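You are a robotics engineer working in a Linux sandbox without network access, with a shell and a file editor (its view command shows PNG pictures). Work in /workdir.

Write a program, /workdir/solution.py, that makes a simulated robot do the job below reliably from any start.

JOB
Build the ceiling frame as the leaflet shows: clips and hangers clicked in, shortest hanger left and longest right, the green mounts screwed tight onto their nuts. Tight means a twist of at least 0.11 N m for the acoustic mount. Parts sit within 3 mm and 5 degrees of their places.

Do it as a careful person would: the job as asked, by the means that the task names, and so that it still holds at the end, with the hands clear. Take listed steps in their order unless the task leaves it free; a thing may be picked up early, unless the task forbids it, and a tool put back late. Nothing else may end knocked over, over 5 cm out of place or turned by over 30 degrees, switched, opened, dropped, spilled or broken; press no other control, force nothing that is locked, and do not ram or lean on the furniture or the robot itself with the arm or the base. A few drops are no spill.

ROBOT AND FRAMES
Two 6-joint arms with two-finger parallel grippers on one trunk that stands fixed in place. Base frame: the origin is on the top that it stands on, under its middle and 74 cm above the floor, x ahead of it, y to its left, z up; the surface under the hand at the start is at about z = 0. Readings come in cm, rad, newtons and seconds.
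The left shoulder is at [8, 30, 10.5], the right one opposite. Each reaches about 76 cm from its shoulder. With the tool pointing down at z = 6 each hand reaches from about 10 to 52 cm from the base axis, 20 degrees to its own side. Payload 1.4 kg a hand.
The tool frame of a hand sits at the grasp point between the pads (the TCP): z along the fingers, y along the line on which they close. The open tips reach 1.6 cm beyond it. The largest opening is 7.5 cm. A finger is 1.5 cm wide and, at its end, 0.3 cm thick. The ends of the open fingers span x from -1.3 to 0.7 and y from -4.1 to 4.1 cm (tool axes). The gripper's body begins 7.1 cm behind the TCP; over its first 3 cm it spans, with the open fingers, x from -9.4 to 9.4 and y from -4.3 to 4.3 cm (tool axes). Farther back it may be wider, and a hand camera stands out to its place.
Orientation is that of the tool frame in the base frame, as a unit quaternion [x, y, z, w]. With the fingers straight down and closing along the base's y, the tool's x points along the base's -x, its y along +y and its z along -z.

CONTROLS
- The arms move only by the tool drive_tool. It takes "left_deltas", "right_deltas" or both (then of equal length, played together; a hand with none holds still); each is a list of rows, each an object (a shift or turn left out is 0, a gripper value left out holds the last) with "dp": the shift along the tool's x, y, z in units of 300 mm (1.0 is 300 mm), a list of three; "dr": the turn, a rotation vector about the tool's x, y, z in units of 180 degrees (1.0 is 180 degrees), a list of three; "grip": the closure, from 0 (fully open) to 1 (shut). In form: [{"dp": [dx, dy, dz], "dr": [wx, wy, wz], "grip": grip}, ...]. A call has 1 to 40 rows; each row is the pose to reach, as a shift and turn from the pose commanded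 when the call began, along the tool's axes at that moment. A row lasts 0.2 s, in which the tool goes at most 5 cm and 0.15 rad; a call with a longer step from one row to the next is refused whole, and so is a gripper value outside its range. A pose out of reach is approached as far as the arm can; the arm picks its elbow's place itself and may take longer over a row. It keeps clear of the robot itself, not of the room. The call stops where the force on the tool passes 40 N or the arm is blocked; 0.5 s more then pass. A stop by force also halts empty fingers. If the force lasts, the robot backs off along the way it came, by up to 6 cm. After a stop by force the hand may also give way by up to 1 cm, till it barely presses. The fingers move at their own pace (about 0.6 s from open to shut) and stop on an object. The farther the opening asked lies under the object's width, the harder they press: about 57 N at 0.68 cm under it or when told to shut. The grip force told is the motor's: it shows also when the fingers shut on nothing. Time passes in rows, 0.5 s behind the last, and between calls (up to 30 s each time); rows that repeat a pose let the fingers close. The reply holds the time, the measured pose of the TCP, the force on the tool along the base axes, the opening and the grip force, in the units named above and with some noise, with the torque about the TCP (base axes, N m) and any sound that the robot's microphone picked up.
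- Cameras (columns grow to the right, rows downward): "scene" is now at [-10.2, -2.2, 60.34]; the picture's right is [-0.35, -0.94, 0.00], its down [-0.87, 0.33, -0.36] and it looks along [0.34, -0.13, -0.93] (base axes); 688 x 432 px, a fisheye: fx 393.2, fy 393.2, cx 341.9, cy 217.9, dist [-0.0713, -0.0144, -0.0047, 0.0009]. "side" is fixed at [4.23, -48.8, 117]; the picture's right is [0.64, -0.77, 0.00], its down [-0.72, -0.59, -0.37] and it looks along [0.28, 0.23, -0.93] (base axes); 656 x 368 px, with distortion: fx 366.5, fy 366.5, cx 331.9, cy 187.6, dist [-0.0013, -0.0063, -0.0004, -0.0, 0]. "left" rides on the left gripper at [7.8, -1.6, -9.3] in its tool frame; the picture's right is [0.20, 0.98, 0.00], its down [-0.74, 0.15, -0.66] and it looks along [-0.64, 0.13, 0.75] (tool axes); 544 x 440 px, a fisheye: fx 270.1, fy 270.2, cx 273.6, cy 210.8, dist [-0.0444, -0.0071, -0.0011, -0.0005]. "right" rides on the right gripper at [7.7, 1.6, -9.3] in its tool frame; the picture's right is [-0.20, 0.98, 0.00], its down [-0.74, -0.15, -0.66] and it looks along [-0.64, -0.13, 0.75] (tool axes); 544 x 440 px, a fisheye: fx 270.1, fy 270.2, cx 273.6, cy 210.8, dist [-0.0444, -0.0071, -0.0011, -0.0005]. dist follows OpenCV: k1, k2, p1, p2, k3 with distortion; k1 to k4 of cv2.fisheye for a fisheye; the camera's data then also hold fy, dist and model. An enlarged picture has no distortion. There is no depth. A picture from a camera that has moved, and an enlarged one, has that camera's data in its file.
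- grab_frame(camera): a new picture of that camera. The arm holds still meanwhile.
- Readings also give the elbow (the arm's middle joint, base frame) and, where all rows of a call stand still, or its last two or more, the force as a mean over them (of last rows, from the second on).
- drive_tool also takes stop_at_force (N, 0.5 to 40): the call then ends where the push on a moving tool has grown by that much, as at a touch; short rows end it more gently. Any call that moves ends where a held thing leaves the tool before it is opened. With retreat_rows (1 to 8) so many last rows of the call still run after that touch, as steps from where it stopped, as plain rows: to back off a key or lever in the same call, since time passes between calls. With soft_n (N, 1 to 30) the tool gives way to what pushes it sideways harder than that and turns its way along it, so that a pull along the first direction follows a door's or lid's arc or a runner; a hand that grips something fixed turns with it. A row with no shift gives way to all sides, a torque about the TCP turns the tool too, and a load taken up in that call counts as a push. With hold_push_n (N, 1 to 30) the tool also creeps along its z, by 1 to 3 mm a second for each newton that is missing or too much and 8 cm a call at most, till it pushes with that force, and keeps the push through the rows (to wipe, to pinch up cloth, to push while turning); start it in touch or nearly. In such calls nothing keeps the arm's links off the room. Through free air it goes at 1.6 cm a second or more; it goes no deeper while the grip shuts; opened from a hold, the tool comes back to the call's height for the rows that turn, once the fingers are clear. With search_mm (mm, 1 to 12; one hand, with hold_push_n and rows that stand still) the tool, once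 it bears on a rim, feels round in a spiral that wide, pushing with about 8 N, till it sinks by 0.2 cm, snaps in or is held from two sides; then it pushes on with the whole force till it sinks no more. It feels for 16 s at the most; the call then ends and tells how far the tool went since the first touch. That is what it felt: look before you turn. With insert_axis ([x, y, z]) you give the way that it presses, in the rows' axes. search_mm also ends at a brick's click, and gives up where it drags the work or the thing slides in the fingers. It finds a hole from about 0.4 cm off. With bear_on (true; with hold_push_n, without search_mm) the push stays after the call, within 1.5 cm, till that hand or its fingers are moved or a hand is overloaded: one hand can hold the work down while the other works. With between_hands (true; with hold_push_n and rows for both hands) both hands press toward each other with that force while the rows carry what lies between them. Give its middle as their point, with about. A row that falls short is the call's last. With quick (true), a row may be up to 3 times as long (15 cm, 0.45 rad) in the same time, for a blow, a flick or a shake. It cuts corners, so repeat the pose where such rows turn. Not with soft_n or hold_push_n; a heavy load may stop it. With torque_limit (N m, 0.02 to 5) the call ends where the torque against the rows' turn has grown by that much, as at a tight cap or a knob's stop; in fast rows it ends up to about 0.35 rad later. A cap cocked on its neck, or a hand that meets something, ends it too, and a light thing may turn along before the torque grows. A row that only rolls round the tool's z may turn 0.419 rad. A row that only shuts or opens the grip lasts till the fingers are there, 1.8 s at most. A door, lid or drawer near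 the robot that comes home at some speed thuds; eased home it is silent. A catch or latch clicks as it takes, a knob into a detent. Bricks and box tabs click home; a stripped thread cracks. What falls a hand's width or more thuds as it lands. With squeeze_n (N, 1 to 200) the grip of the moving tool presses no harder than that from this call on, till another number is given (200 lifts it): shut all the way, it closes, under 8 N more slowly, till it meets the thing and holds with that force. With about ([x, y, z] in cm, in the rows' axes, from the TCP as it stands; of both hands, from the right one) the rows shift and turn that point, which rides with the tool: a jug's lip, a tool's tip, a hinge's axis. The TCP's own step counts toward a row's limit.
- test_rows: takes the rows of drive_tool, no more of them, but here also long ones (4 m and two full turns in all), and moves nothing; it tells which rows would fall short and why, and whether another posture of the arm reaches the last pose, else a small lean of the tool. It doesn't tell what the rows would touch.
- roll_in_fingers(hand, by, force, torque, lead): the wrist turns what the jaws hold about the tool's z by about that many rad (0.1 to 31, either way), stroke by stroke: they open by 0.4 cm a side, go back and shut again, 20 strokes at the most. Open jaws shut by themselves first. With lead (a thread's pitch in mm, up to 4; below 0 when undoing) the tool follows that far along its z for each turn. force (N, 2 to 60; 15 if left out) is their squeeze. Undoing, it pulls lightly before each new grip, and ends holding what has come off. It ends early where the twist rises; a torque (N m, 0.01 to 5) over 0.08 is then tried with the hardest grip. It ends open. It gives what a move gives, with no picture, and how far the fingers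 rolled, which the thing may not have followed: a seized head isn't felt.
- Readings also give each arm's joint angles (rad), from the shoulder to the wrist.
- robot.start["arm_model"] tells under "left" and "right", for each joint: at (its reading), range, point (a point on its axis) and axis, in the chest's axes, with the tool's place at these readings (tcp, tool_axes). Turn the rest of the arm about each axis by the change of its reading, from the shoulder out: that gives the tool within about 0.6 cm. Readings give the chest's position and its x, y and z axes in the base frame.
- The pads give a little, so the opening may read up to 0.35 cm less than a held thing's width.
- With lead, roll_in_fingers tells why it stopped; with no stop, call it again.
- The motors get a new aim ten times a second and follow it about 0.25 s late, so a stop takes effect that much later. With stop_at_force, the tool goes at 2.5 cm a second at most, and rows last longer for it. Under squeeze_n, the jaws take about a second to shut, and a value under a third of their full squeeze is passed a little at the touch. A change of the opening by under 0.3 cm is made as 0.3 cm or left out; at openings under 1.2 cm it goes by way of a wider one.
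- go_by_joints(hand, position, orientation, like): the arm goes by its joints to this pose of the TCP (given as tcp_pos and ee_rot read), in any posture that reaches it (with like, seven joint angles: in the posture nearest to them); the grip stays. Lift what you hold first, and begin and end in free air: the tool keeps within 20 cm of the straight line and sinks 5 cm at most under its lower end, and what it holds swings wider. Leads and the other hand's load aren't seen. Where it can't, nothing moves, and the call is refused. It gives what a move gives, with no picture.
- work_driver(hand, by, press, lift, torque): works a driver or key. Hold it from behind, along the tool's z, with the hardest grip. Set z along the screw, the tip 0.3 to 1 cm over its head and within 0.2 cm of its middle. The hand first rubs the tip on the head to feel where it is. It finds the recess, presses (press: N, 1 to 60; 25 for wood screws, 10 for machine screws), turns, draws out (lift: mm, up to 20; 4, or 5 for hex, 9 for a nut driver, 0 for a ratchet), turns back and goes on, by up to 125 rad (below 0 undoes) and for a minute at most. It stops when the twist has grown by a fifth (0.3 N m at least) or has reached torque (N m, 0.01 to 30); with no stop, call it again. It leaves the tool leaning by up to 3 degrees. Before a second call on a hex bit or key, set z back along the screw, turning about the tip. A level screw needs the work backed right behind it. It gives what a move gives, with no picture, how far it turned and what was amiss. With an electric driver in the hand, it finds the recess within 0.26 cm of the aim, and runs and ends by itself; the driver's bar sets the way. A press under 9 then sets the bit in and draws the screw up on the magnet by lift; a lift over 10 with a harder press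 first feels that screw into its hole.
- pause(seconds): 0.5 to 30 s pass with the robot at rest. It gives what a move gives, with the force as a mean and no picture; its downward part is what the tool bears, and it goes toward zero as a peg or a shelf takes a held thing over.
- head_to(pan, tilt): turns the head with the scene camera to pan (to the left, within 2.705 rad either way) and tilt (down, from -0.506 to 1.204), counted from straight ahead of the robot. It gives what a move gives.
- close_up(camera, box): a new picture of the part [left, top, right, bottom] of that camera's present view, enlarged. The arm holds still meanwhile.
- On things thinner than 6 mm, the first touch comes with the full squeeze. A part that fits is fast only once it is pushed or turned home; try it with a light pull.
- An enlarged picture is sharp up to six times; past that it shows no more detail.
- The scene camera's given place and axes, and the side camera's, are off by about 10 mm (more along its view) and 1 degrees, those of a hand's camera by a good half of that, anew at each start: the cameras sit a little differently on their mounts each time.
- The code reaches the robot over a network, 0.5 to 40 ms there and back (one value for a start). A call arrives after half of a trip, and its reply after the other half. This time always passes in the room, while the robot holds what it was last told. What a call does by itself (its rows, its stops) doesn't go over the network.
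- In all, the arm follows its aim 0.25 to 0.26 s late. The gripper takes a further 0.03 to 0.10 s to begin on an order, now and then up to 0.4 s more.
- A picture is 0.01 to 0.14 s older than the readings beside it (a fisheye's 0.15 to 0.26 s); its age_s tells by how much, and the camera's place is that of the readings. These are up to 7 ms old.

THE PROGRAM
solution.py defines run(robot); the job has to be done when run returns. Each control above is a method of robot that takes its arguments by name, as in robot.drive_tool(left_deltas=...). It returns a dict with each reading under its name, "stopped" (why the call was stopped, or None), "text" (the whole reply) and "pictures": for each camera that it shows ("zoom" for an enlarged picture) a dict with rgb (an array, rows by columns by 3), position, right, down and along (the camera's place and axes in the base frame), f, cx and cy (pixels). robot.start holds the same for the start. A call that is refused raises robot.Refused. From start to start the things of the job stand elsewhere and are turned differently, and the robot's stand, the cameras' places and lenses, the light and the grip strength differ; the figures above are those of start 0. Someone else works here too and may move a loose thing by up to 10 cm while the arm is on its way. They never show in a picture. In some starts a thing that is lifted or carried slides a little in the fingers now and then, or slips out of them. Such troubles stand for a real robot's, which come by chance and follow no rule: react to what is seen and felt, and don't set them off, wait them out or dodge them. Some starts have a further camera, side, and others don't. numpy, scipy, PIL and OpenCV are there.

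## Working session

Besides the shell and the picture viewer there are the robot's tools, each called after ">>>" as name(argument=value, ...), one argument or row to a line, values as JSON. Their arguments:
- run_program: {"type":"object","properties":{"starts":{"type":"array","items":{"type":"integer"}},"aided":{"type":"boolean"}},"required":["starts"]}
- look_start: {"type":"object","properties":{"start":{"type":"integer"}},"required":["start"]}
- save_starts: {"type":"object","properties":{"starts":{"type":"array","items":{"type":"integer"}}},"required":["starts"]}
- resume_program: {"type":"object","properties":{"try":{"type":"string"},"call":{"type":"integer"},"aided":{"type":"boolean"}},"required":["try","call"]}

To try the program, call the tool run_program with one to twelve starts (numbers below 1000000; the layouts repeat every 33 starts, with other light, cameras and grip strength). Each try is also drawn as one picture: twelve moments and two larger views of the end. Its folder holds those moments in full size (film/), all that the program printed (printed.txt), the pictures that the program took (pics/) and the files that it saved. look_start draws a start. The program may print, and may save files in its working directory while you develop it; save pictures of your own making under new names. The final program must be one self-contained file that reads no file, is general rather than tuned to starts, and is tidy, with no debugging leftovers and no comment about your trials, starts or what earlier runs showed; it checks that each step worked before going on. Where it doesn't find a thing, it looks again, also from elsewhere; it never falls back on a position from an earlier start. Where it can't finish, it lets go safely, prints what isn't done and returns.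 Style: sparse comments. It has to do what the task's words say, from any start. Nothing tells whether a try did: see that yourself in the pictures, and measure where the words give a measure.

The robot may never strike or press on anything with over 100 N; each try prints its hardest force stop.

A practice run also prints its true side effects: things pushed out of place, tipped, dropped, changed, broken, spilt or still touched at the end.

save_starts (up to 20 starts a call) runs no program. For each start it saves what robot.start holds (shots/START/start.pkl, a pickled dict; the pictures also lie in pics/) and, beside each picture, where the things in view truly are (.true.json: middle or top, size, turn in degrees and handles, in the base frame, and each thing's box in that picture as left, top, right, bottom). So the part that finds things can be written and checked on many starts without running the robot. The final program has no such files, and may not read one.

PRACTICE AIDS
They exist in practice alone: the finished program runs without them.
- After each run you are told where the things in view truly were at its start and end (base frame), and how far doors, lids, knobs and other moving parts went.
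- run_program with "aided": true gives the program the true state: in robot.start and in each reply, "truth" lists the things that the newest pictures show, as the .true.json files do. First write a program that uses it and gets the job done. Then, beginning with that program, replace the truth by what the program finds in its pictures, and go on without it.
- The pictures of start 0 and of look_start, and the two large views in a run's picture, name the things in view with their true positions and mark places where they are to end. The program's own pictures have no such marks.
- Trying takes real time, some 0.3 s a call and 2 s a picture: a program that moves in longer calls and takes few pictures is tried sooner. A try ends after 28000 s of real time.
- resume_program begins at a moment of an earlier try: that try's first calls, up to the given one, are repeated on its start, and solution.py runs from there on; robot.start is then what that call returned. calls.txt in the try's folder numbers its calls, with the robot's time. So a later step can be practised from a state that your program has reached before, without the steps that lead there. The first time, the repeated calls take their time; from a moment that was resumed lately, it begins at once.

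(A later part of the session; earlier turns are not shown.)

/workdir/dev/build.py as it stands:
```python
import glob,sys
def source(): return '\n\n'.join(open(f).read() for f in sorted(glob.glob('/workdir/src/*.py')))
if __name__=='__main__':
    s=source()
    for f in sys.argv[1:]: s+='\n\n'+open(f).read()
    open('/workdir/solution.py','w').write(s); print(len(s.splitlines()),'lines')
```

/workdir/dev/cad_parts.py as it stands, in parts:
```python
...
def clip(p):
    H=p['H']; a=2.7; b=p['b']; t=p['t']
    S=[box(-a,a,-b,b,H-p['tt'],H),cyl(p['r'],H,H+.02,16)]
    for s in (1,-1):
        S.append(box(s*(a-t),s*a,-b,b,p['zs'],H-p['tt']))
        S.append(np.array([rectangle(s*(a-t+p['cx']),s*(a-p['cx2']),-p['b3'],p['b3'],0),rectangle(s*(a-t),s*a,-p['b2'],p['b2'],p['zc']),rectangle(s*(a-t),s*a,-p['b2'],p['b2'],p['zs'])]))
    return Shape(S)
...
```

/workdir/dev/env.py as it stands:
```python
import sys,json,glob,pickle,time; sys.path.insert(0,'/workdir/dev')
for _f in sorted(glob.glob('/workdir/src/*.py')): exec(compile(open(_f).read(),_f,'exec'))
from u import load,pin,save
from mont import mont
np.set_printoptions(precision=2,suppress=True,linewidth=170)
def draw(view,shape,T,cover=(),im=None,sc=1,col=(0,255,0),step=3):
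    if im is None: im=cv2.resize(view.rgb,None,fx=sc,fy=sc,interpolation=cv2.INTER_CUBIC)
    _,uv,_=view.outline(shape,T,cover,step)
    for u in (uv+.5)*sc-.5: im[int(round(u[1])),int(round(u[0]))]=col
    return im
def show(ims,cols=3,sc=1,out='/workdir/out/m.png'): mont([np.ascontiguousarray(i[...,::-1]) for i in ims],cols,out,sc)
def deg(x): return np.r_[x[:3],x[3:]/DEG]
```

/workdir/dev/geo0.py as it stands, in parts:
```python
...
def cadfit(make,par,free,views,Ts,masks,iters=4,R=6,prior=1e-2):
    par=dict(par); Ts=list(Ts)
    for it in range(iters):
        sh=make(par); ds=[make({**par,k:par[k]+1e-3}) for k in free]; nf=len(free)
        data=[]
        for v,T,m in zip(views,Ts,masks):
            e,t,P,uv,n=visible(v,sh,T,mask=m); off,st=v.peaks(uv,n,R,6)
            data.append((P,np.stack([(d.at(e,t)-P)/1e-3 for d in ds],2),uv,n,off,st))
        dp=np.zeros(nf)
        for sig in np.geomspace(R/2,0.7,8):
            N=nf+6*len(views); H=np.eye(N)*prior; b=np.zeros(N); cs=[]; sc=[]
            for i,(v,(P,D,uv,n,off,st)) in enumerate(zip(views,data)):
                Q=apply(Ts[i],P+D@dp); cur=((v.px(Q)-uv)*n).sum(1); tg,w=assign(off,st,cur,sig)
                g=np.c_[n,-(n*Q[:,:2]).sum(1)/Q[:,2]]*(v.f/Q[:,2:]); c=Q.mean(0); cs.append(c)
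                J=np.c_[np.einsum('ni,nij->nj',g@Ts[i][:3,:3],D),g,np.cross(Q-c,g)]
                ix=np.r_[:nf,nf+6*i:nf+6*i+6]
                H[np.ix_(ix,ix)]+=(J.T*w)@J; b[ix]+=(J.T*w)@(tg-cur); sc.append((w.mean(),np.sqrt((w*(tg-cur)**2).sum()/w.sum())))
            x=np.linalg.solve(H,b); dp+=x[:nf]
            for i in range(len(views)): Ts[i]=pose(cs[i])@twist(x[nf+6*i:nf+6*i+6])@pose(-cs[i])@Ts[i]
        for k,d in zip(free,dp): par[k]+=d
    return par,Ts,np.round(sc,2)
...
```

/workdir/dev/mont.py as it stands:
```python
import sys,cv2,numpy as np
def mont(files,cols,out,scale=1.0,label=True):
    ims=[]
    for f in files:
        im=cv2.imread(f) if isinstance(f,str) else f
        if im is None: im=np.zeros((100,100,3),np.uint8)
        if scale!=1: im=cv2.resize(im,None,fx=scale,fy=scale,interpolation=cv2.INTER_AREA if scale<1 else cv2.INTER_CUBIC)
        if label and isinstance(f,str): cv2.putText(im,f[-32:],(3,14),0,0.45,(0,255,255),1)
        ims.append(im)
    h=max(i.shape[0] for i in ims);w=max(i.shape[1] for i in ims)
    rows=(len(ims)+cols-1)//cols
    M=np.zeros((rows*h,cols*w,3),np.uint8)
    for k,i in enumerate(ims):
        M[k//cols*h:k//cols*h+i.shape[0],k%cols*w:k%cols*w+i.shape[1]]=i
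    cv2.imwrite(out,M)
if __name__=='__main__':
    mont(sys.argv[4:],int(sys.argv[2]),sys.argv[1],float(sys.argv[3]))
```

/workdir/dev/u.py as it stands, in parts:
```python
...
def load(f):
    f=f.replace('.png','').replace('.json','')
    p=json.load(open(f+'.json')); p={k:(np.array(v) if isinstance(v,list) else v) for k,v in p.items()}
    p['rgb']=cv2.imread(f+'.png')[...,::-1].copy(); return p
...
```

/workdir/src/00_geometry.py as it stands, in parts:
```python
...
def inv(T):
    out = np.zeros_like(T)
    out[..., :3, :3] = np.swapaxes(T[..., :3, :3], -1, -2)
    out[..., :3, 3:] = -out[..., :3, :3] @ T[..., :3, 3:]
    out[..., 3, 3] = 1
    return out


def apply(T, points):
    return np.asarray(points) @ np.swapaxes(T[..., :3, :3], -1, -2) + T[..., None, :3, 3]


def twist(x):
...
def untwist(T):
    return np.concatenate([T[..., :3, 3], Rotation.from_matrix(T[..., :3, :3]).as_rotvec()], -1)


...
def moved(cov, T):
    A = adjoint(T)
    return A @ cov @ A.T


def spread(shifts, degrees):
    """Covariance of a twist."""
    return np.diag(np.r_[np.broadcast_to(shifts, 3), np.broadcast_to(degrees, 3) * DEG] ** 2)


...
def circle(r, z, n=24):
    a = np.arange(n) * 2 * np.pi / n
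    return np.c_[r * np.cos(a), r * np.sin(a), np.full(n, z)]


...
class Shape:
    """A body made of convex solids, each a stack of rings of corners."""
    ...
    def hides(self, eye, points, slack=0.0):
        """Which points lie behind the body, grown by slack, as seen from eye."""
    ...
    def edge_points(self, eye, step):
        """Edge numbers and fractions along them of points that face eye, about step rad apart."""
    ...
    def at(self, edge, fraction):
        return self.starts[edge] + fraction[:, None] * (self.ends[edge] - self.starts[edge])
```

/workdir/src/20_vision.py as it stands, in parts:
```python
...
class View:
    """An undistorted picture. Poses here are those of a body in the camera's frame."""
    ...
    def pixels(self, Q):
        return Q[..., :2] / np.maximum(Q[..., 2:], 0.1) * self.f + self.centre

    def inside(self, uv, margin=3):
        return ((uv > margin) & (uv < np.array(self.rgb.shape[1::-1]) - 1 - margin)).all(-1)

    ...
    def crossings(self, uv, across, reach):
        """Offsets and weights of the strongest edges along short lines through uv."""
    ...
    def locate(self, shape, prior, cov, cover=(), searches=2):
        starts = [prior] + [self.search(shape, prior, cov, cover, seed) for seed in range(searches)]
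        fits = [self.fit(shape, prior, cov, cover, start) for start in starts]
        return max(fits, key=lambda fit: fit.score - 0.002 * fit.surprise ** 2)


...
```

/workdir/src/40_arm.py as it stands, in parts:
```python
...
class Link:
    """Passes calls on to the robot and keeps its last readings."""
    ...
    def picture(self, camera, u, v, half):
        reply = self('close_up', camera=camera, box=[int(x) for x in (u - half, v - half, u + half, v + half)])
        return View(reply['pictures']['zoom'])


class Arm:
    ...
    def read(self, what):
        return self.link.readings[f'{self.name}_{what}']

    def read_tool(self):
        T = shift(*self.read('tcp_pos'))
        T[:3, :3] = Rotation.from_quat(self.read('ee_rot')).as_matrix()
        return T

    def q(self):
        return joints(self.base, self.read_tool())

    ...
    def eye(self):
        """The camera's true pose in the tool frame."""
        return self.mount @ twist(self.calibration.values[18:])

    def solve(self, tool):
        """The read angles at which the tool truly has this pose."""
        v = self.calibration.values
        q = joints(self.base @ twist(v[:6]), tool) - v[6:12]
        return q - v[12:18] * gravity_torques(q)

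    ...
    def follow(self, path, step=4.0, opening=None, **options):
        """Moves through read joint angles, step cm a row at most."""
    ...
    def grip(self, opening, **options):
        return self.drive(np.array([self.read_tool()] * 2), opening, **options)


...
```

View /workdir/out/m.png

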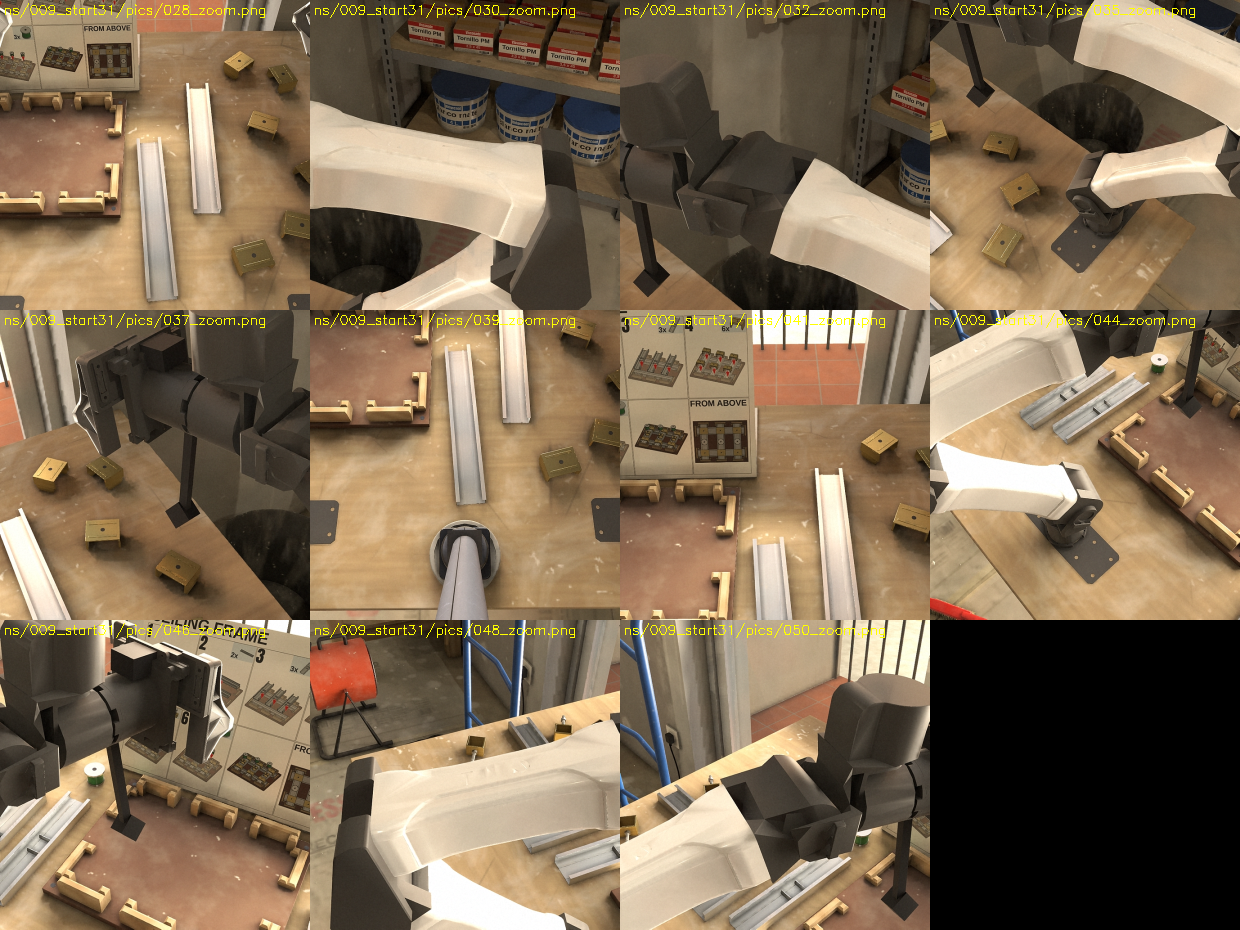

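```bash
cd /workdir; cat > exp/collect1.py <<'E'
def run(robot):
    import pickle
    link=Link(robot); arms=[Arm(link,n) for n in ('left','right')]; log=[]; tiles=[]
    yj=[t for t in robot.start['truth'] if t['name']=='long channel']; yj=np.mean([t['centre'][1] for t in yj])+27
    c=np.array([-8,0,62.])
    def tile(x,y,half=150):
        d=np.array([x,y,0])-c
        link('head_to',pan=float(np.arctan2(d[1],d[0])),tilt=float(min(1.2,np.arctan2(-d[2],np.hypot(d[0],d[1])))))
        v=link.picture('scene',342,218,half); tiles.append([a.q() for a in arms])
    def park(a): a.follow([a.q(),np.array([(1.0 if a.side*yj>-12 else .3)*a.side,-0.3,1.8,1.3,0,0])],opening=7.5)
    for a in arms:
        a.follow([a.q(),np.array([.3*a.side,-0.3,1.8,1.3,0,0])])
        for w in (7.5,4.5,1.5):
            a.grip(w); link('pause',seconds=1)
            v=link.picture(a.name,272,240,110); log.append((a.name,a.read('grip_width'),inv(a.read_tool())@v.given,v.rgb,v.f,v.centre))
    tile(36,0,200)
    for a in arms: park(a)
    for x,y in [(18,-48),(50,-48),(50,-22),(18,-22),(30,0),(18,22),(50,22),(50,48),(18,48)]: tile(x,yj+y)
    for a in arms:
        if a.side*yj>-12:
            a.follow([a.q(),np.array([-0.5*a.side,-0.3,1.8,1.3,0,0]),np.array([-1.2*a.side,0.6,0.9,1.4,0,0])])
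            for x,y in ((16,50),(36,66)): tile(x,y*a.side)
            a.follow([a.q(),np.array([-0.5*a.side,-0.3,1.8,1.3,0,0])]); park(a)
    pickle.dump((log,tiles),open('fingers.pkl','wb'))
E
python3 dev/build.py exp/collect1.py
```

```text
658 lines
```

>>> run_program(
  starts=[0,5,11,20,31,14],
  aided=true,
)

```text
start 0: the program ran to its end; ended at 50 s after 49 calls; force stops 0; side effects: none; picture: runs/010_start0/film.png
truly, at the start (base frame, cm): long channel middle [33.3, -37.6, 0.9], turned 177.0 degrees; long channel middle [24.8, -46.5, 0.9], turned -3.0 degrees; short channel middle [30.0, 5.6, 0.9], turned -5.0 degrees; short channel middle [33.1, 14.6, 0.9], turned -3.0 degrees; short channel middle [25.9, 25.4, 0.9], turned -2.0 degrees; saddle clip middle [15.7, -60.3, 1.6], turned -174.0 degrees; saddle clip middle [24.7, -71.5, 1.6], turned -103.0 degrees; saddle clip middle [30.1, -55.8, 1.6], turned -113.0 degrees; saddle clip middle [32.9, -70.3, 1.6], turned 54.0 degrees; saddle clip middle [51.2, -61.1, 1.6], turned 5.0 degrees; saddle clip middle [55.6, -70.0, 1.6], turned -142.0 degrees; short hanger middle [33.0, 35.4, 1.3], turned 150.0 degrees; medium hanger middle [51.3, 27.1, 1.3], turned 9.0 degrees; long hanger middle [20.1, 35.8, 1.0], turned 151.0 degrees; acoustic mount middle [55.7, 8.6, 1.5], turned -62.0 degrees; acoustic mount middle [48.6, 10.0, 1.5], turned -17.0 degrees
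truly, at the end (base frame, cm): long channel middle [33.3, -37.6, 0.9], turned 177.0 degrees; long channel middle [24.8, -46.5, 0.9], turned -3.0 degrees; short channel middle [30.0, 5.6, 0.9], turned -5.0 degrees; short channel middle [33.1, 14.6, 0.9], turned -3.0 degrees; short channel middle [25.9, 25.4, 0.9], turned -2.0 degrees; saddle clip middle [15.7, -60.3, 1.6], turned -174.0 degrees; saddle clip middle [24.7, -71.5, 1.6], turned -103.0 degrees; saddle clip middle [30.1, -55.8, 1.6], turned -113.0 degrees; saddle clip middle [32.9, -70.3, 1.6], turned 54.0 degrees; saddle clip middle [51.2, -61.1, 1.6], turned 5.0 degrees; saddle clip middle [55.6, -70.0, 1.6], turned -142.0 degrees; short hanger middle [33.0, 35.4, 1.3], turned 150.0 degrees; medium hanger middle [51.3, 27.1, 1.3], turned 9.0 degrees; long hanger middle [20.1, 35.8, 1.0], turned 151.0 degrees; acoustic mount middle [55.7, 8.6, 1.5], turned -62.0 degrees; acoustic mount middle [48.6, 10.0, 1.5], turned -17.0 degrees

start 5: the program ran to its end; ended at 49 s after 49 calls; force stops 0; side effects: none; picture: runs/010_start5/film.png
truly, at the start (base frame, cm): long channel middle [33.5, 0.8, 0.9], turned -176.0 degrees; long channel middle [36.5, -8.5, 0.9], turned 1.0 degrees; short channel middle [23.3, 44.8, 0.9], turned 6.0 degrees; short channel middle [20.1, 54.9, 0.9], turned -3.0 degrees; short channel middle [33.0, 62.5, 0.9], turned -1.0 degrees; saddle clip middle [13.4, -4.8, 1.6], turned -55.0 degrees; saddle clip middle [28.4, -32.3, 1.6], turned -46.0 degrees; saddle clip middle [31.4, -20.9, 1.6], turned -72.0 degrees; saddle clip middle [37.3, -33.9, 1.6], turned 174.0 degrees; saddle clip middle [49.5, -19.2, 1.6], turned 165.0 degrees; saddle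 clip middle [51.9, -28.7, 1.6], turned 179.0 degrees; short hanger middle [41.1, 75.4, 1.3], turned 67.0 degrees; medium hanger middle [52.0, 72.7, 1.3], turned 24.0 degrees; long hanger middle [23.0, 74.5, 1.0], turned 82.0 degrees; acoustic mount middle [41.3, 48.1, 1.5], turned 75.0 degrees; acoustic mount middle [61.7, 49.4, 1.5], turned 104.0 degrees
truly, at the end (base frame, cm): long channel middle [33.5, 0.8, 0.9], turned -176.0 degrees; long channel middle [36.5, -8.5, 0.9], turned 1.0 degrees; short channel middle [23.3, 44.8, 0.9], turned 6.0 degrees; short channel middle [20.1, 54.9, 0.9], turned -3.0 degrees; short channel middle [33.0, 62.5, 0.9], turned -1.0 degrees; saddle clip middle [13.4, -4.8, 1.6], turned -55.0 degrees; saddle clip middle [28.4, -32.3, 1.6], turned -46.0 degrees; saddle clip middle [31.4, -20.9, 1.6], turned -72.0 degrees; saddle clip middle [37.3, -33.9, 1.6], turned 174.0 degrees; saddle clip middle [49.5, -19.2, 1.6], turned 165.0 degrees; saddle clip middle [51.9, -28.7, 1.6], turned 179.0 degrees; short hanger middle [41.1, 75.4, 1.3], turned 67.0 degrees; medium hanger middle [52.0, 72.7, 1.3], turned 24.0 degrees; long hanger middle [23.0, 74.5, 1.0], turned 82.0 degrees; acoustic mount middle [41.3, 48.1, 1.5], turned 75.0 degrees; acoustic mount middle [61.7, 49.4, 1.5], turned 104.0 degrees

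start 11: the program ran to its end; ended at 62 s after 56 calls; force stops 0; side effects: none; picture: runs/010_start11/film.png
truly, at the start (base frame, cm): long channel middle [27.4, -24.9, 0.9], turned -6.0 degrees; long channel middle [35.5, -35.9, 0.9], turned 2.0 degrees; short channel middle [34.3, 21.2, 0.9], turned 9.0 degrees; short channel middle [29.7, 29.8, 0.9], turned 2.0 degrees; short channel middle [28.6, 37.1, 0.9], turned 0.0 degrees; saddle clip middle [14.4, -45.7, 1.6], turned -60.0 degrees; saddle clip middle [4.9, -48.1, 1.6], turned 102.0 degrees; saddle clip middle [32.1, -45.5, 1.6], turned -31.0 degrees; saddle clip middle [29.0, -54.7, 1.6], turned -84.0 degrees; saddle clip middle [42.0, -44.6, 1.6], turned 87.0 degrees; saddle clip middle [37.3, -55.7, 1.6], turned -22.0 degrees; short hanger middle [30.4, 48.4, 1.3], turned 153.0 degrees; medium hanger middle [41.0, 46.5, 1.3], turned -171.0 degrees; long hanger middle [14.4, 47.1, 1.0], turned 21.0 degrees; acoustic mount middle [49.7, 23.9, 1.5], turned 87.0 degrees; acoustic mount middle [59.4, 29.3, 1.5], turned -120.0 degrees
truly, at the end (base frame, cm): long channel middle [27.4, -24.9, 0.9], turned -6.0 degrees; long channel middle [35.5, -35.9, 0.9], turned 2.0 degrees; short channel middle [34.3, 21.2, 0.9], turned 9.0 degrees; short channel middle [29.7, 29.8, 0.9], turned 2.0 degrees; short channel middle [28.6, 37.1, 0.9], turned 0.0 degrees; saddle clip middle [14.4, -45.7, 1.6], turned -60.0 degrees; saddle clip middle [4.9, -48.1, 1.6], turned 102.0 degrees; saddle clip middle [32.1, -45.5, 1.6], turned -31.0 degrees; saddle clip middle [29.0, -54.7, 1.6], turned -84.0 degrees; saddle clip middle [42.0, -44.6, 1.6], turned 87.0 degrees; saddle clip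 middle [37.3, -55.7, 1.6], turned -22.0 degrees; short hanger middle [30.4, 48.4, 1.3], turned 153.0 degrees; medium hanger middle [41.0, 46.5, 1.3], turned -171.0 degrees; acoustic mount middle [49.7, 23.9, 1.5], turned 87.0 degrees; acoustic mount middle [59.4, 29.3, 1.5], turned -120.0 degrees; acoustic mount middle [48.1, 33.8, 1.5], turned 50.0 degrees

start 20: the program ran to its end; ended at 49 s after 49 calls; force stops 0; side effects: none; picture: runs/010_start20/film.png
truly, at the start (base frame, cm): long channel middle [34.1, -48.3, 0.9], turned 1.0 degrees; long channel middle [47.0, -58.8, 0.9], turned 0.0 degrees; short channel middle [30.6, -3.7, 0.9], turned -5.0 degrees; short channel middle [33.4, 5.2, 0.9], turned -3.0 degrees; short channel middle [33.0, 12.5, 0.9], turned -1.0 degrees; saddle clip middle [14.3, -64.1, 1.6], turned -9.0 degrees; saddle clip middle [19.0, -76.2, 1.6], turned -6.0 degrees; saddle clip middle [22.8, -68.5, 1.6], turned -145.0 degrees; saddle clip middle [36.9, -75.9, 1.6], turned 160.0 degrees; saddle clip middle [39.4, -67.2, 1.6], turned -114.0 degrees; saddle clip middle [54.0, -77.4, 1.6], turned -96.0 degrees; short hanger middle [31.5, 22.6, 1.3], turned -85.0 degrees; medium hanger middle [43.5, 20.7, 1.3], turned -126.0 degrees; long hanger middle [12.5, 11.5, 1.0], turned -85.0 degrees; acoustic mount middle [52.4, -1.8, 1.5], turned -94.0 degrees; acoustic mount middle [52.3, 15.5, 1.5], turned -25.0 degrees
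truly, at the end (base frame, cm): long channel middle [34.1, -48.3, 0.9], turned 1.0 degrees; long channel middle [47.0, -58.8, 0.9], turned 0.0 degrees; short channel middle [30.6, -3.7, 0.9], turned -5.0 degrees; short channel middle [33.4, 5.2, 0.9], turned -3.0 degrees; short channel middle [33.0, 12.5, 0.9], turned -1.0 degrees; saddle clip middle [14.3, -64.1, 1.6], turned -9.0 degrees; saddle clip middle [19.0, -76.2, 1.6], turned -6.0 degrees; saddle clip middle [22.8, -68.5, 1.6], turned -145.0 degrees; saddle clip middle [36.9, -75.9, 1.6], turned 160.0 degrees; saddle clip middle [39.4, -67.2, 1.6], turned -114.0 degrees; saddle clip middle [54.0, -77.4, 1.6], turned -96.0 degrees; short hanger middle [31.5, 22.6, 1.3], turned -85.0 degrees; medium hanger middle [43.5, 20.7, 1.3], turned -126.0 degrees; long hanger middle [12.5, 11.5, 1.0], turned -85.0 degrees; acoustic mount middle [52.4, -1.8, 1.5], turned -94.0 degrees; acoustic mount middle [52.3, 15.5, 1.5], turned -25.0 degrees

start 31: the program ran to its end; ended at 48 s after 49 calls; force stops 0; side effects: none; picture: runs/010_start31/film.png
truly, at the start (base frame, cm): long channel middle [23.6, 0.1, 0.9], turned -176.0 degrees; long channel middle [38.2, -9.0, 0.9], turned 0.0 degrees; short channel middle [29.3, 45.8, 0.9], turned 0.0 degrees; short channel middle [26.6, 53.4, 0.9], turned -179.0 degrees; short channel middle [27.6, 70.2, 0.9], turned 89.0 degrees; saddle clip middle [14.5, -15.2, 1.6], turned -76.0 degrees; saddle clip middle [19.5, -23.7, 1.6], turned -105.0 degrees; saddle clip middle [41.2, -21.2, 1.6], turned -114.0 degrees; saddle clip middle [29.4, -28.1, 1.6], turned 27.0 degrees; saddle clip middle [58.5, -18.6, 1.6], turned 132.0 degrees; saddle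 clip middle [54.3, -27.4, 1.6], turned 16.0 degrees; short hanger middle [35.3, 76.5, 1.3], turned 59.0 degrees; medium hanger middle [42.7, 69.7, 1.3], turned -70.0 degrees; long hanger middle [14.3, 73.9, 1.0], turned -122.0 degrees; acoustic mount middle [49.9, 54.4, 1.5], turned 142.0 degrees; acoustic mount middle [46.8, 46.4, 1.5], turned -167.0 degrees
truly, at the end (base frame, cm): long channel middle [23.6, 0.1, 0.9], turned -176.0 degrees; long channel middle [38.2, -9.0, 0.9], turned 0.0 degrees; short channel middle [29.3, 45.8, 0.9], turned 0.0 degrees; short channel middle [26.6, 53.4, 0.9], turned -179.0 degrees; short channel middle [27.6, 70.2, 0.9], turned 89.0 degrees; saddle clip middle [14.5, -15.2, 1.6], turned -76.0 degrees; saddle clip middle [19.5, -23.7, 1.6], turned -105.0 degrees; saddle clip middle [41.2, -21.2, 1.6], turned -114.0 degrees; saddle clip middle [29.4, -28.1, 1.6], turned 27.0 degrees; saddle clip middle [58.5, -18.6, 1.6], turned 132.0 degrees; saddle clip middle [54.3, -27.4, 1.6], turned 16.0 degrees; short hanger middle [35.3, 76.5, 1.3], turned 59.0 degrees; medium hanger middle [42.7, 69.7, 1.3], turned -70.0 degrees; long hanger middle [14.3, 73.9, 1.0], turned -122.0 degrees; acoustic mount middle [49.9, 54.4, 1.5], turned 142.0 degrees; acoustic mount middle [46.8, 46.4, 1.5], turned -167.0 degrees

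start 14: the program ran to its end; ended at 64 s after 56 calls; force stops 0; side effects: none; picture: runs/010_start14/film.png
truly, at the start (base frame, cm): long channel middle [31.4, -30.5, 0.9], turned 4.0 degrees; long channel middle [47.7, -38.7, 0.9], turned 177.0 degrees; short channel middle [16.2, 14.5, 0.9], turned -175.0 degrees; short channel middle [34.5, 22.4, 0.9], turned 0.0 degrees; short channel middle [28.3, 30.8, 0.9], turned 3.0 degrees; saddle clip middle [18.2, -47.8, 1.6], turned -111.0 degrees; saddle clip middle [26.4, -52.0, 1.6], turned 93.0 degrees; saddle clip middle [26.3, -42.9, 1.6], turned -3.0 degrees; saddle clip middle [28.3, -63.3, 1.6], turned -11.0 degrees; saddle clip middle [55.0, -50.9, 1.6], turned 103.0 degrees; saddle clip middle [41.0, -61.8, 1.6], turned 8.0 degrees; short hanger middle [35.8, 39.8, 1.3], turned 88.0 degrees; medium hanger middle [33.6, 48.9, 1.3], turned 153.0 degrees; long hanger middle [17.4, 42.6, 1.0], turned -124.0 degrees; acoustic mount middle [50.0, 16.2, 1.5], turned -94.0 degrees; acoustic mount middle [56.9, 19.8, 1.5], turned -29.0 degrees
truly, at the end (base frame, cm): long channel middle [31.4, -30.5, 0.9], turned 4.0 degrees; long channel middle [47.7, -38.7, 0.9], turned 177.0 degrees; short channel middle [16.2, 14.5, 0.9], turned -175.0 degrees; short channel middle [34.5, 22.4, 0.9], turned 0.0 degrees; short channel middle [28.3, 30.8, 0.9], turned 3.0 degrees; saddle clip middle [18.2, -47.8, 1.6], turned -111.0 degrees; saddle clip middle [26.4, -52.0, 1.6], turned 93.0 degrees; saddle clip middle [26.3, -42.9, 1.6], turned -3.0 degrees; saddle clip middle [28.3, -63.3, 1.6], turned -11.0 degrees; saddle clip middle [55.0, -50.9, 1.6], turned 103.0 degrees; saddle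 clip middle [41.0, -61.8, 1.6], turned 8.0 degrees; short hanger middle [35.8, 39.8, 1.3], turned 88.0 degrees; medium hanger middle [33.6, 48.9, 1.3], turned 153.0 degrees; long hanger middle [17.4, 42.6, 1.0], turned -124.0 degrees; acoustic mount middle [50.0, 16.2, 1.5], turned -94.0 degrees; acoustic mount middle [56.9, 19.8, 1.5], turned -29.0 degrees
```

```bash
cd /workdir; cat > dev/cad.py <<'E'
exec(open('/workdir/dev/env.py').read())
def mkview(rgb,f,c): return View(dict(rgb=rgb,f=f,cx=c[0],cy=c[1],position=np.zeros(3),right=[1,0,0],down=[0,1,0],along=[0,0,1]))
def cadfit(make,par,free,groups,psig=0.2,iters=4,R=8,keep=None):
    """groups: list of dict(T, prior, cov, views=[(view, arg, cover)])"""
    par=dict(par); p0=np.array([par[k] for k in free]); nf=len(free)
    for it in range(iters):
        data=[]; cache={}
        for gi,g in enumerate(groups):
            for v,arg,cover in g['views']:
                if arg not in cache: cache[arg]=(make(par,arg),[make({**par,k:par[k]+1e-3},arg) for k in free])
                sh,ds=cache[arg]; T=g['T']
                e,t=sh.edge_points(inv(T)[:3,3],5/v.f); P=sh.at(e,t); Q=apply(T,P); k=v.inside(v.pixels(Q))&(Q[:,2]>1)
                if keep: k&=keep(P)
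                for o,pl,sl in list(cover)+[(sh,T,0)]:
                    b=inv(pl); k[k]=~o.hides(b[:3,3],apply(b,Q[k]),sl)
                e,t,P=e[k],t[k],P[k]; uv=v.pixels(Q[k]); a=v.pixels(apply(T,sh.at(e,t+1e-3)))-uv; a/=np.linalg.norm(a,axis=1,keepdims=True); n=a[:,::-1]*[1,-1]
                data.append((gi,v,P,np.stack([(d.at(e,t)-P)/1e-3 for d in ds],2),uv,n,*v.crossings(uv,n,R)))
        dp=np.zeros(nf); cur0=np.array([par[k] for k in free])
        for sig in np.geomspace(R/2,0.8,6):
            N=nf+6*len(groups); H=np.zeros((N,N)); b=np.zeros(N); H[:nf,:nf]=np.eye(nf)/psig**2; b[:nf]=-(cur0+dp-p0)/psig**2; sc=[]
            for gi,g in enumerate(groups):
                ix=slice(nf+6*gi,nf+6*gi+6); S=np.linalg.inv(g['cov']); H[ix,ix]+=S; b[ix]-=S@untwist(inv(g['prior'])@g['T'])
            for gi,v,P,D,uv,n,off,st in data:
                T=groups[gi]['T']; Pp=P+D@dp; Q=apply(T,Pp); er=off-((v.pixels(Q)-uv)*n).sum(1)[:,None]; vo=st*np.exp(-.5*(er/sig)**2); tot=vo.sum(1)
                w=tot/(tot+.15)*np.minimum(2*tot,1); e=(vo*er).sum(1)/(tot+1e-9)
                g=np.c_[n,-(n*Q[:,:2]).sum(1)/Q[:,2]]*(v.f/Q[:,2:])@T[:3,:3]; J=np.c_[np.einsum('ni,nij->nj',g,D),g,np.cross(Pp,g)]
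                ix=np.r_[:nf,nf+6*gi:nf+6*gi+6]; W=J.T*w/max(sig,1.2)**2; H[np.ix_(ix,ix)]+=W@J; b[ix]+=W@e; sc.append(w.mean())
            x=np.linalg.solve(H,b); dp+=x[:nf]
            for gi,g in enumerate(groups): g['T']=g['T']@twist(x[nf+6*gi:nf+6*gi+6])
        for k,d in zip(free,dp): par[k]+=d
        R=max(4,R-2)
    sd=np.sqrt(np.diag(np.linalg.inv(H)))[:nf]
    print(' '.join('%s=%.3f(%.3f)'%(k,par[k],s) for k,s in zip(free,sd)))
    return par,np.array(sc)
E
cat > dev/cad_f3.py <<'E'
exec(open('/workdir/dev/cad.py').read())
def fing(p,w):
    S=[]
    for s in (1,-1):
        ring=lambda i,z: [(p[f'a{i}'],s*(w/2+p[f'g{i}']),z),(p[f'b{i}'],s*(w/2+p[f'g{i}']),z),(p[f'b{i}'],s*(w/2+p[f't{i}']*.6+p[f'g{i}']*.4),z),(p[f'a{i}'],s*(w/2+p[f't{i}']),z)]
        S+=[np.array([ring(0,1.6),ring(1,p['z1'])]),np.array([ring(1,p['z1']),ring(2,-3.0)])]
    return Shape(S)
P=dict(a0=.6,b0=-.2,t0=.22,g0=0,z1=-.1,a1=.65,b1=-1.6,t1=.6,g1=0,a2=.7,b2=-4.0,t2=2.0,g2=0)
G=[]
for d in sorted(glob.glob('runs/010_*')):
    L=pickle.load(open(d+'/fingers.pkl','rb'))[0]
    for h in (0,3):
        X=L[h][2]; views=[(mkview(*l[3:]),round(l[1],1),()) for l in L[h:h+3]]
        cov=moved(spread(.5,.6),X); T=views[1][0].locate(fing(P,views[1][1]),inv(X),cov).pose
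        G.append(dict(T=T,prior=inv(X),cov=cov,views=views,X=X))
keep=lambda P:(P[:,2]>-2.95)
P,sc=cadfit(fing,P,['b0','t0','z1','b1','t1','b2','t2'],G,iters=5,R=12,keep=keep)
P,sc=cadfit(fing,P,['b0','t0','z1','b1','t1','b2','t2','g0','g1','g2','a1','a2'],G,psig=.1,iters=3,R=6,keep=keep); print(sc)
E=np.array([deg(untwist(inv(g['X'])@inv(g['T']))) for g in G]); print(E,E.mean(0),E.std(0))
ims=[draw(mkview(np.clip((v.rgb/255.)**.6*255,0,255).astype('u1'),v.f,v.centre),fing(P,w),g['T'])[60:420] for g in (G[0],G[7]) for v,w,_ in g['views']]
show(ims,3,.9)
E
python3 dev/cad_f3.py
```

```text
b0=-0.354(0.020) t0=0.300(0.006) z1=0.362(0.010) b1=-1.581(0.011) t1=0.415(0.004) b2=-4.075(0.015) t2=1.736(0.007)
b0=-0.363(0.022) t0=0.308(0.007) z1=0.436(0.016) b1=-1.479(0.014) t1=0.414(0.005) b2=-4.375(0.034) t2=1.623(0.009) g0=-0.004(0.004) g1=-0.003(0.002) g2=0.135(0.003) a1=0.636(0.012) a2=0.775(0.017)
[0.25 0.29 0.18 0.29 0.34 0.31 0.35 0.38 0.32 0.3  0.41 0.36 0.26 0.29 0.22 0.12 0.26 0.13 0.45 0.45 0.43 0.45 0.42 0.35 0.27 0.29 0.33 0.44 0.39 0.3  0.29 0.28 0.28
 0.33 0.36 0.34]
[[ 0.17 -0.09 -0.    1.17 -0.52 -0.7 ]
 [ 0.38 -0.59 -0.3  -0.37  0.64 -0.39]
 [ 0.01 -0.58  0.84 -1.91 -0.96 -0.37]
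 [-0.24 -0.16  0.46  0.04  0.55 -0.25]
 [ 0.22  0.35 -0.05 -0.18 -0.18  0.12]
 [-0.38  0.01 -1.07  1.6  -0.19 -0.33]
 [-0.28 -0.54 -0.7  -0.78  0.3   0.25]
 [ 0.31  0.24  0.08 -0.6   0.85 -0.1 ]
 [ 0.54 -0.16  0.72 -0.52 -0.04 -0.04]
 [-0.11 -0.35 -0.82 -0.44  0.51 -0.07]
 [ 0.45  0.5   0.3  -0.72 -1.08 -0.37]
 [ 0.15  0.3  -0.63  0.07 -0.46 -0.19]] [ 0.1  -0.09 -0.1  -0.22 -0.05 -0.2 ] [0.29 0.36 0.59 0.87 0.61 0.25]
```

View /workdir/out/m.png

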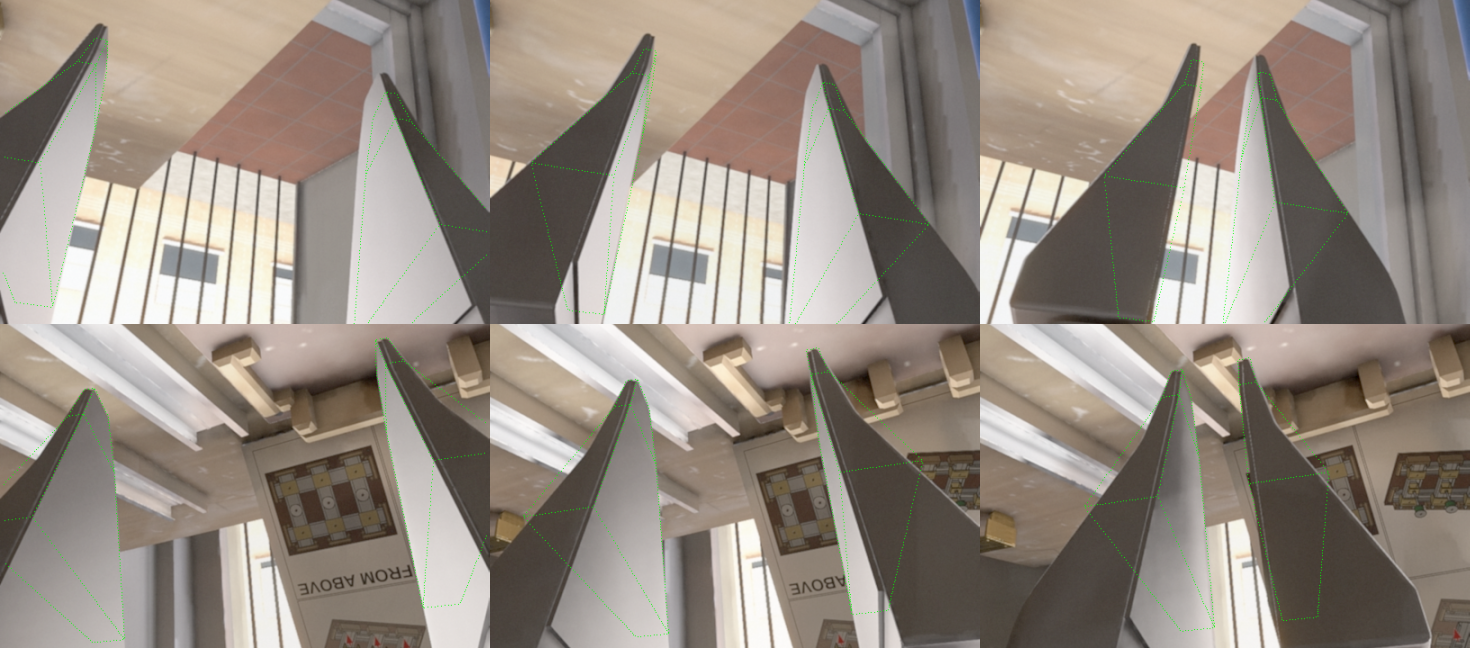

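```bash
cd /workdir; cat > dev/rect_f.py <<'E'
exec(open('/workdir/dev/cad.py').read())
ims=[]
def rectify(v,T,f,a0,a1,b0,b1,s=45):
    A,B=np.meshgrid(np.arange(a0,a1,1/s),np.arange(b1,b0,-1/s)); uv=v.pixels(apply(T,f(A,B).reshape(-1,3))).reshape(A.shape+(2,)).astype('f4')
    im=cv2.remap(v.rgb,uv[...,0],uv[...,1],cv2.INTER_CUBIC); im=np.clip((im/255.)**.55*255,0,255).astype('u1')
    for a in range(int(np.ceil(a0)),int(a1)+1):
        for b in range(int(np.ceil(b0)),int(b1)+1): cv2.circle(im,(int((a-a0)*s),int((b1-b)*s)),2 if a and b else 3,(255,0,0) if a and b else (0,0,255),-1)
    return im
for d,h in (('0',0),('20',3),('11',0),('14',3)):
    L=pickle.load(open('runs/010_start'+d+'/fingers.pkl','rb'))[0]
    l=L[h+2]; v=mkview(*l[3:]); ims.append(rectify(v,inv(l[2]),lambda A,B:np.stack([A*0+.65,A,B],-1),-4.2,4.2,-6,2.5))
for d,h in (('0',0),('20',3),('11',0),('14',3)):
    L=pickle.load(open('runs/010_start'+d+'/fingers.pkl','rb'))[0]
    l=L[h]; v=mkview(*l[3:]); ims.append(rectify(v,inv(l[2]),lambda A,B:np.stack([A,A*0+(3.75 if h==0 else -3.75),B],-1),-6.4,2,-6,2.5))
show(ims,4,1)
E
python3 dev/rect_f.py
```

```text
(no output)
```

View /workdir/out/m.png

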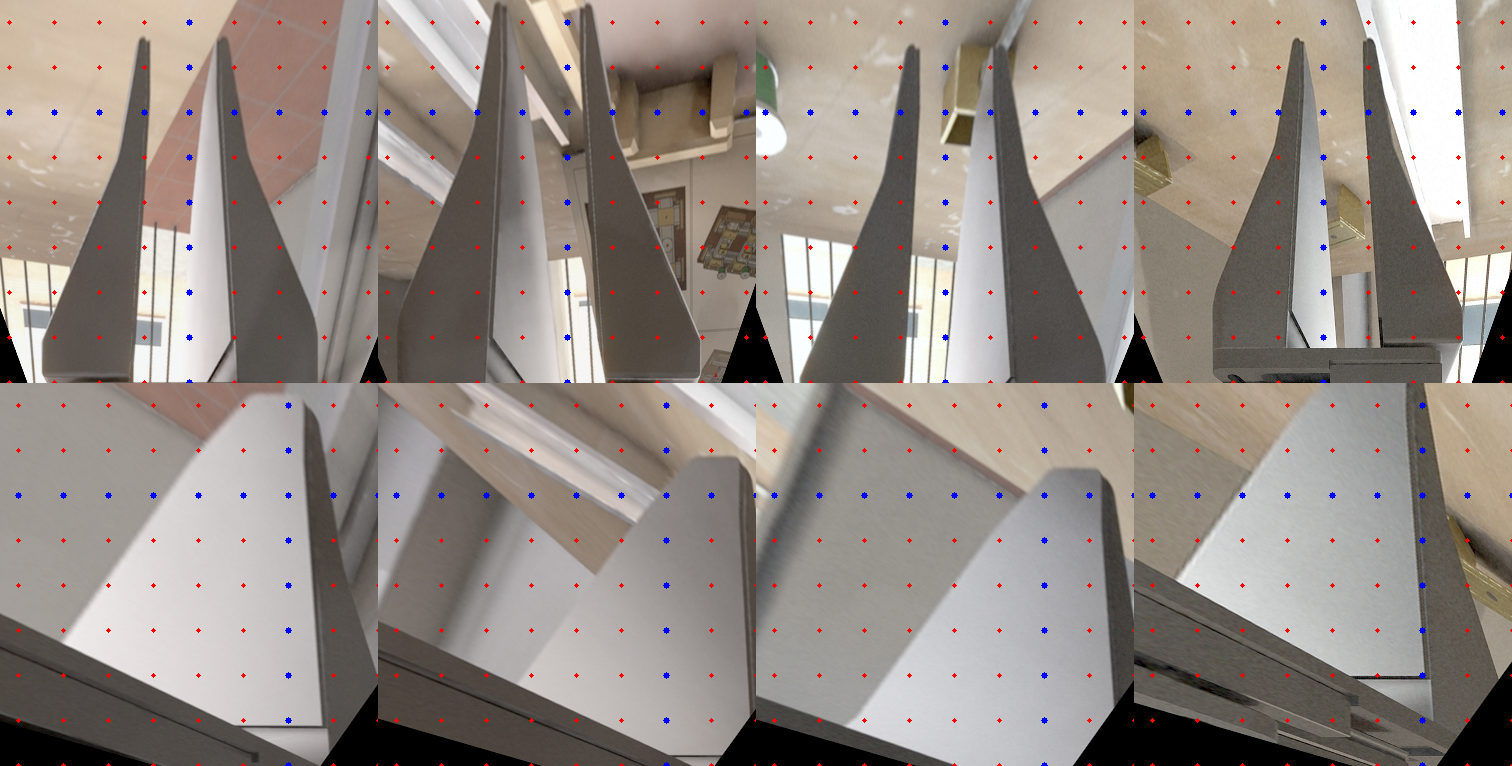

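```bash
cd /workdir; cat > dev/cad_f3.py <<'E'
exec(open('/workdir/dev/cad.py').read())
def fing(p,w):
    S=[]
    for s in (1,-1):
        def ring(z,t):
            u=(1.6-z)/6.4; a,b,g=(p[k+'0']*(1-u)+p[k+'2']*u for k in 'abg')
            return [(a,s*(w/2+g),z),(b,s*(w/2+g),z),(b,s*(w/2+(t+g)/2),z),(a,s*(w/2+t),z)]
        S+=[np.array([ring(1.6,p['t0']),ring(p['z1'],p['t1'])]),np.array([ring(p['z1'],p['t1']),ring(-4.8,p['t2'])])]
    return Shape(S)
P=dict(a0=.6,b0=-.45,t0=.25,g0=0,z1=-1.0,t1=.62,a2=.9,b2=-5.3,t2=2.2,g2=.3)
G=[]
for d in sorted(glob.glob('runs/010_*')):
    L=pickle.load(open(d+'/fingers.pkl','rb'))[0]
    for h in (0,3):
        X=L[h][2]; views=[(mkview(*l[3:]),round(l[1],1),()) for l in L[h:h+3]]
        cov=moved(spread(.5,.6),X); T=views[1][0].locate(fing(P,views[1][1]),inv(X),cov,searches=3).pose
        G.append(dict(T=T,prior=inv(X),cov=cov,views=views,X=X))
keep=lambda P:(P[:,2]>-4)&(np.abs(P[:,2]+1)>.12)
P,sc=cadfit(fing,P,['b0','t0','z1','t1','b2','t2','g0','g2','a2'],G,iters=6,R=12,keep=keep); print(sc)
E=np.array([deg(untwist(inv(g['X'])@inv(g['T']))) for g in G]); print(E,E.mean(0),E.std(0))
for g in G[:4]:
    for v,w,_ in g['views']:
        f=v.locate(fing(P,w),g['prior'],g['cov'],searches=2); print(w,round(f.score,2),deg(untwist(inv(g['T'])@f.pose)))
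ims=[draw(mkview(np.clip((v.rgb/255.)**.6*255,0,255).astype('u1'),v.f,v.centre),fing(P,w),g['T'])[60:420] for g in (G[0],G[7]) for v,w,_ in g['views']]
show(ims,3,.9)
E
python3 dev/cad_f3.py
```

```text
b0=-0.705(0.010) t0=0.269(0.003) z1=-1.021(0.013) t1=0.736(0.004) b2=-6.508(0.036) t2=2.328(0.007) g0=-0.051(0.002) g2=0.312(0.002) a2=0.573(0.019)
[0.7  0.68 0.64 0.6  0.68 0.7  0.65 0.66 0.73 0.7  0.74 0.77 0.73 0.74 0.71 0.73 0.72 0.72 0.7  0.74 0.73 0.73 0.72 0.64 0.66 0.68 0.67 0.64 0.59 0.6  0.63 0.65 0.68
 0.62 0.62 0.63]
[[ 0.11  0.04 -0.35 -0.26 -0.03  0.07]
 [ 0.42 -0.21 -0.12  0.51  0.7  -0.06]
 [-0.26 -0.15  0.99  0.24  0.22  0.03]
 [-0.15  0.13  0.63  0.53  0.42  0.1 ]
 [ 0.38 -0.89  0.48  0.   -0.31  0.08]
 [-0.26  0.32 -1.75  0.02  0.2   0.2 ]
 [-0.21 -0.36 -0.62  0.12 -0.06  0.36]
 [ 0.37  0.19  0.27 -0.42  0.64 -0.43]
 [ 0.46  0.07  0.89 -0.26  0.03 -0.31]
 [-0.08 -0.38 -0.67 -0.4   0.39 -0.4 ]
 [ 0.33  0.3   0.57  0.13 -0.47  0.01]
 [ 0.16  0.53 -0.47  0.2  -0.32 -0.03]] [ 0.11 -0.03 -0.01  0.03  0.12 -0.03] [0.27 0.37 0.77 0.31 0.36 0.23]
7.5 0.4 [-0.01 -0.    0.02 -0.   -0.31 -0.06]
4.5 0.38 [ 0.   -0.    0.    0.04 -0.    0.07]
1.5 0.36 [ 0.12 -0.03 -0.29 -0.12 -0.65 -0.09]
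7.5 0.38 [-0.02  0.01  0.04  0.07 -0.09  0.42]
4.5 0.4 [ 0.01  0.01 -0.05 -0.03 -0.12 -0.03]
1.5 0.41 [ 0.02  0.   -0.03  0.06 -0.04 -0.13]
7.5 0.44 [ 0.   -0.   -0.02  0.16  0.18 -0.  ]
4.5 0.43 [-0.    0.01 -0.   -0.07 -0.1   0.05]
1.5 0.42 [-0.02  0.    0.08  0.07  0.27  0.1 ]
7.5 0.46 [-0.   -0.01  0.    0.01 -0.1  -0.06]
4.5 0.46 [-0.   -0.    0.02  0.02  0.03 -0.03]
1.5 0.46 [ 0.04  0.01 -0.07 -0.05  0.01 -0.11]
```

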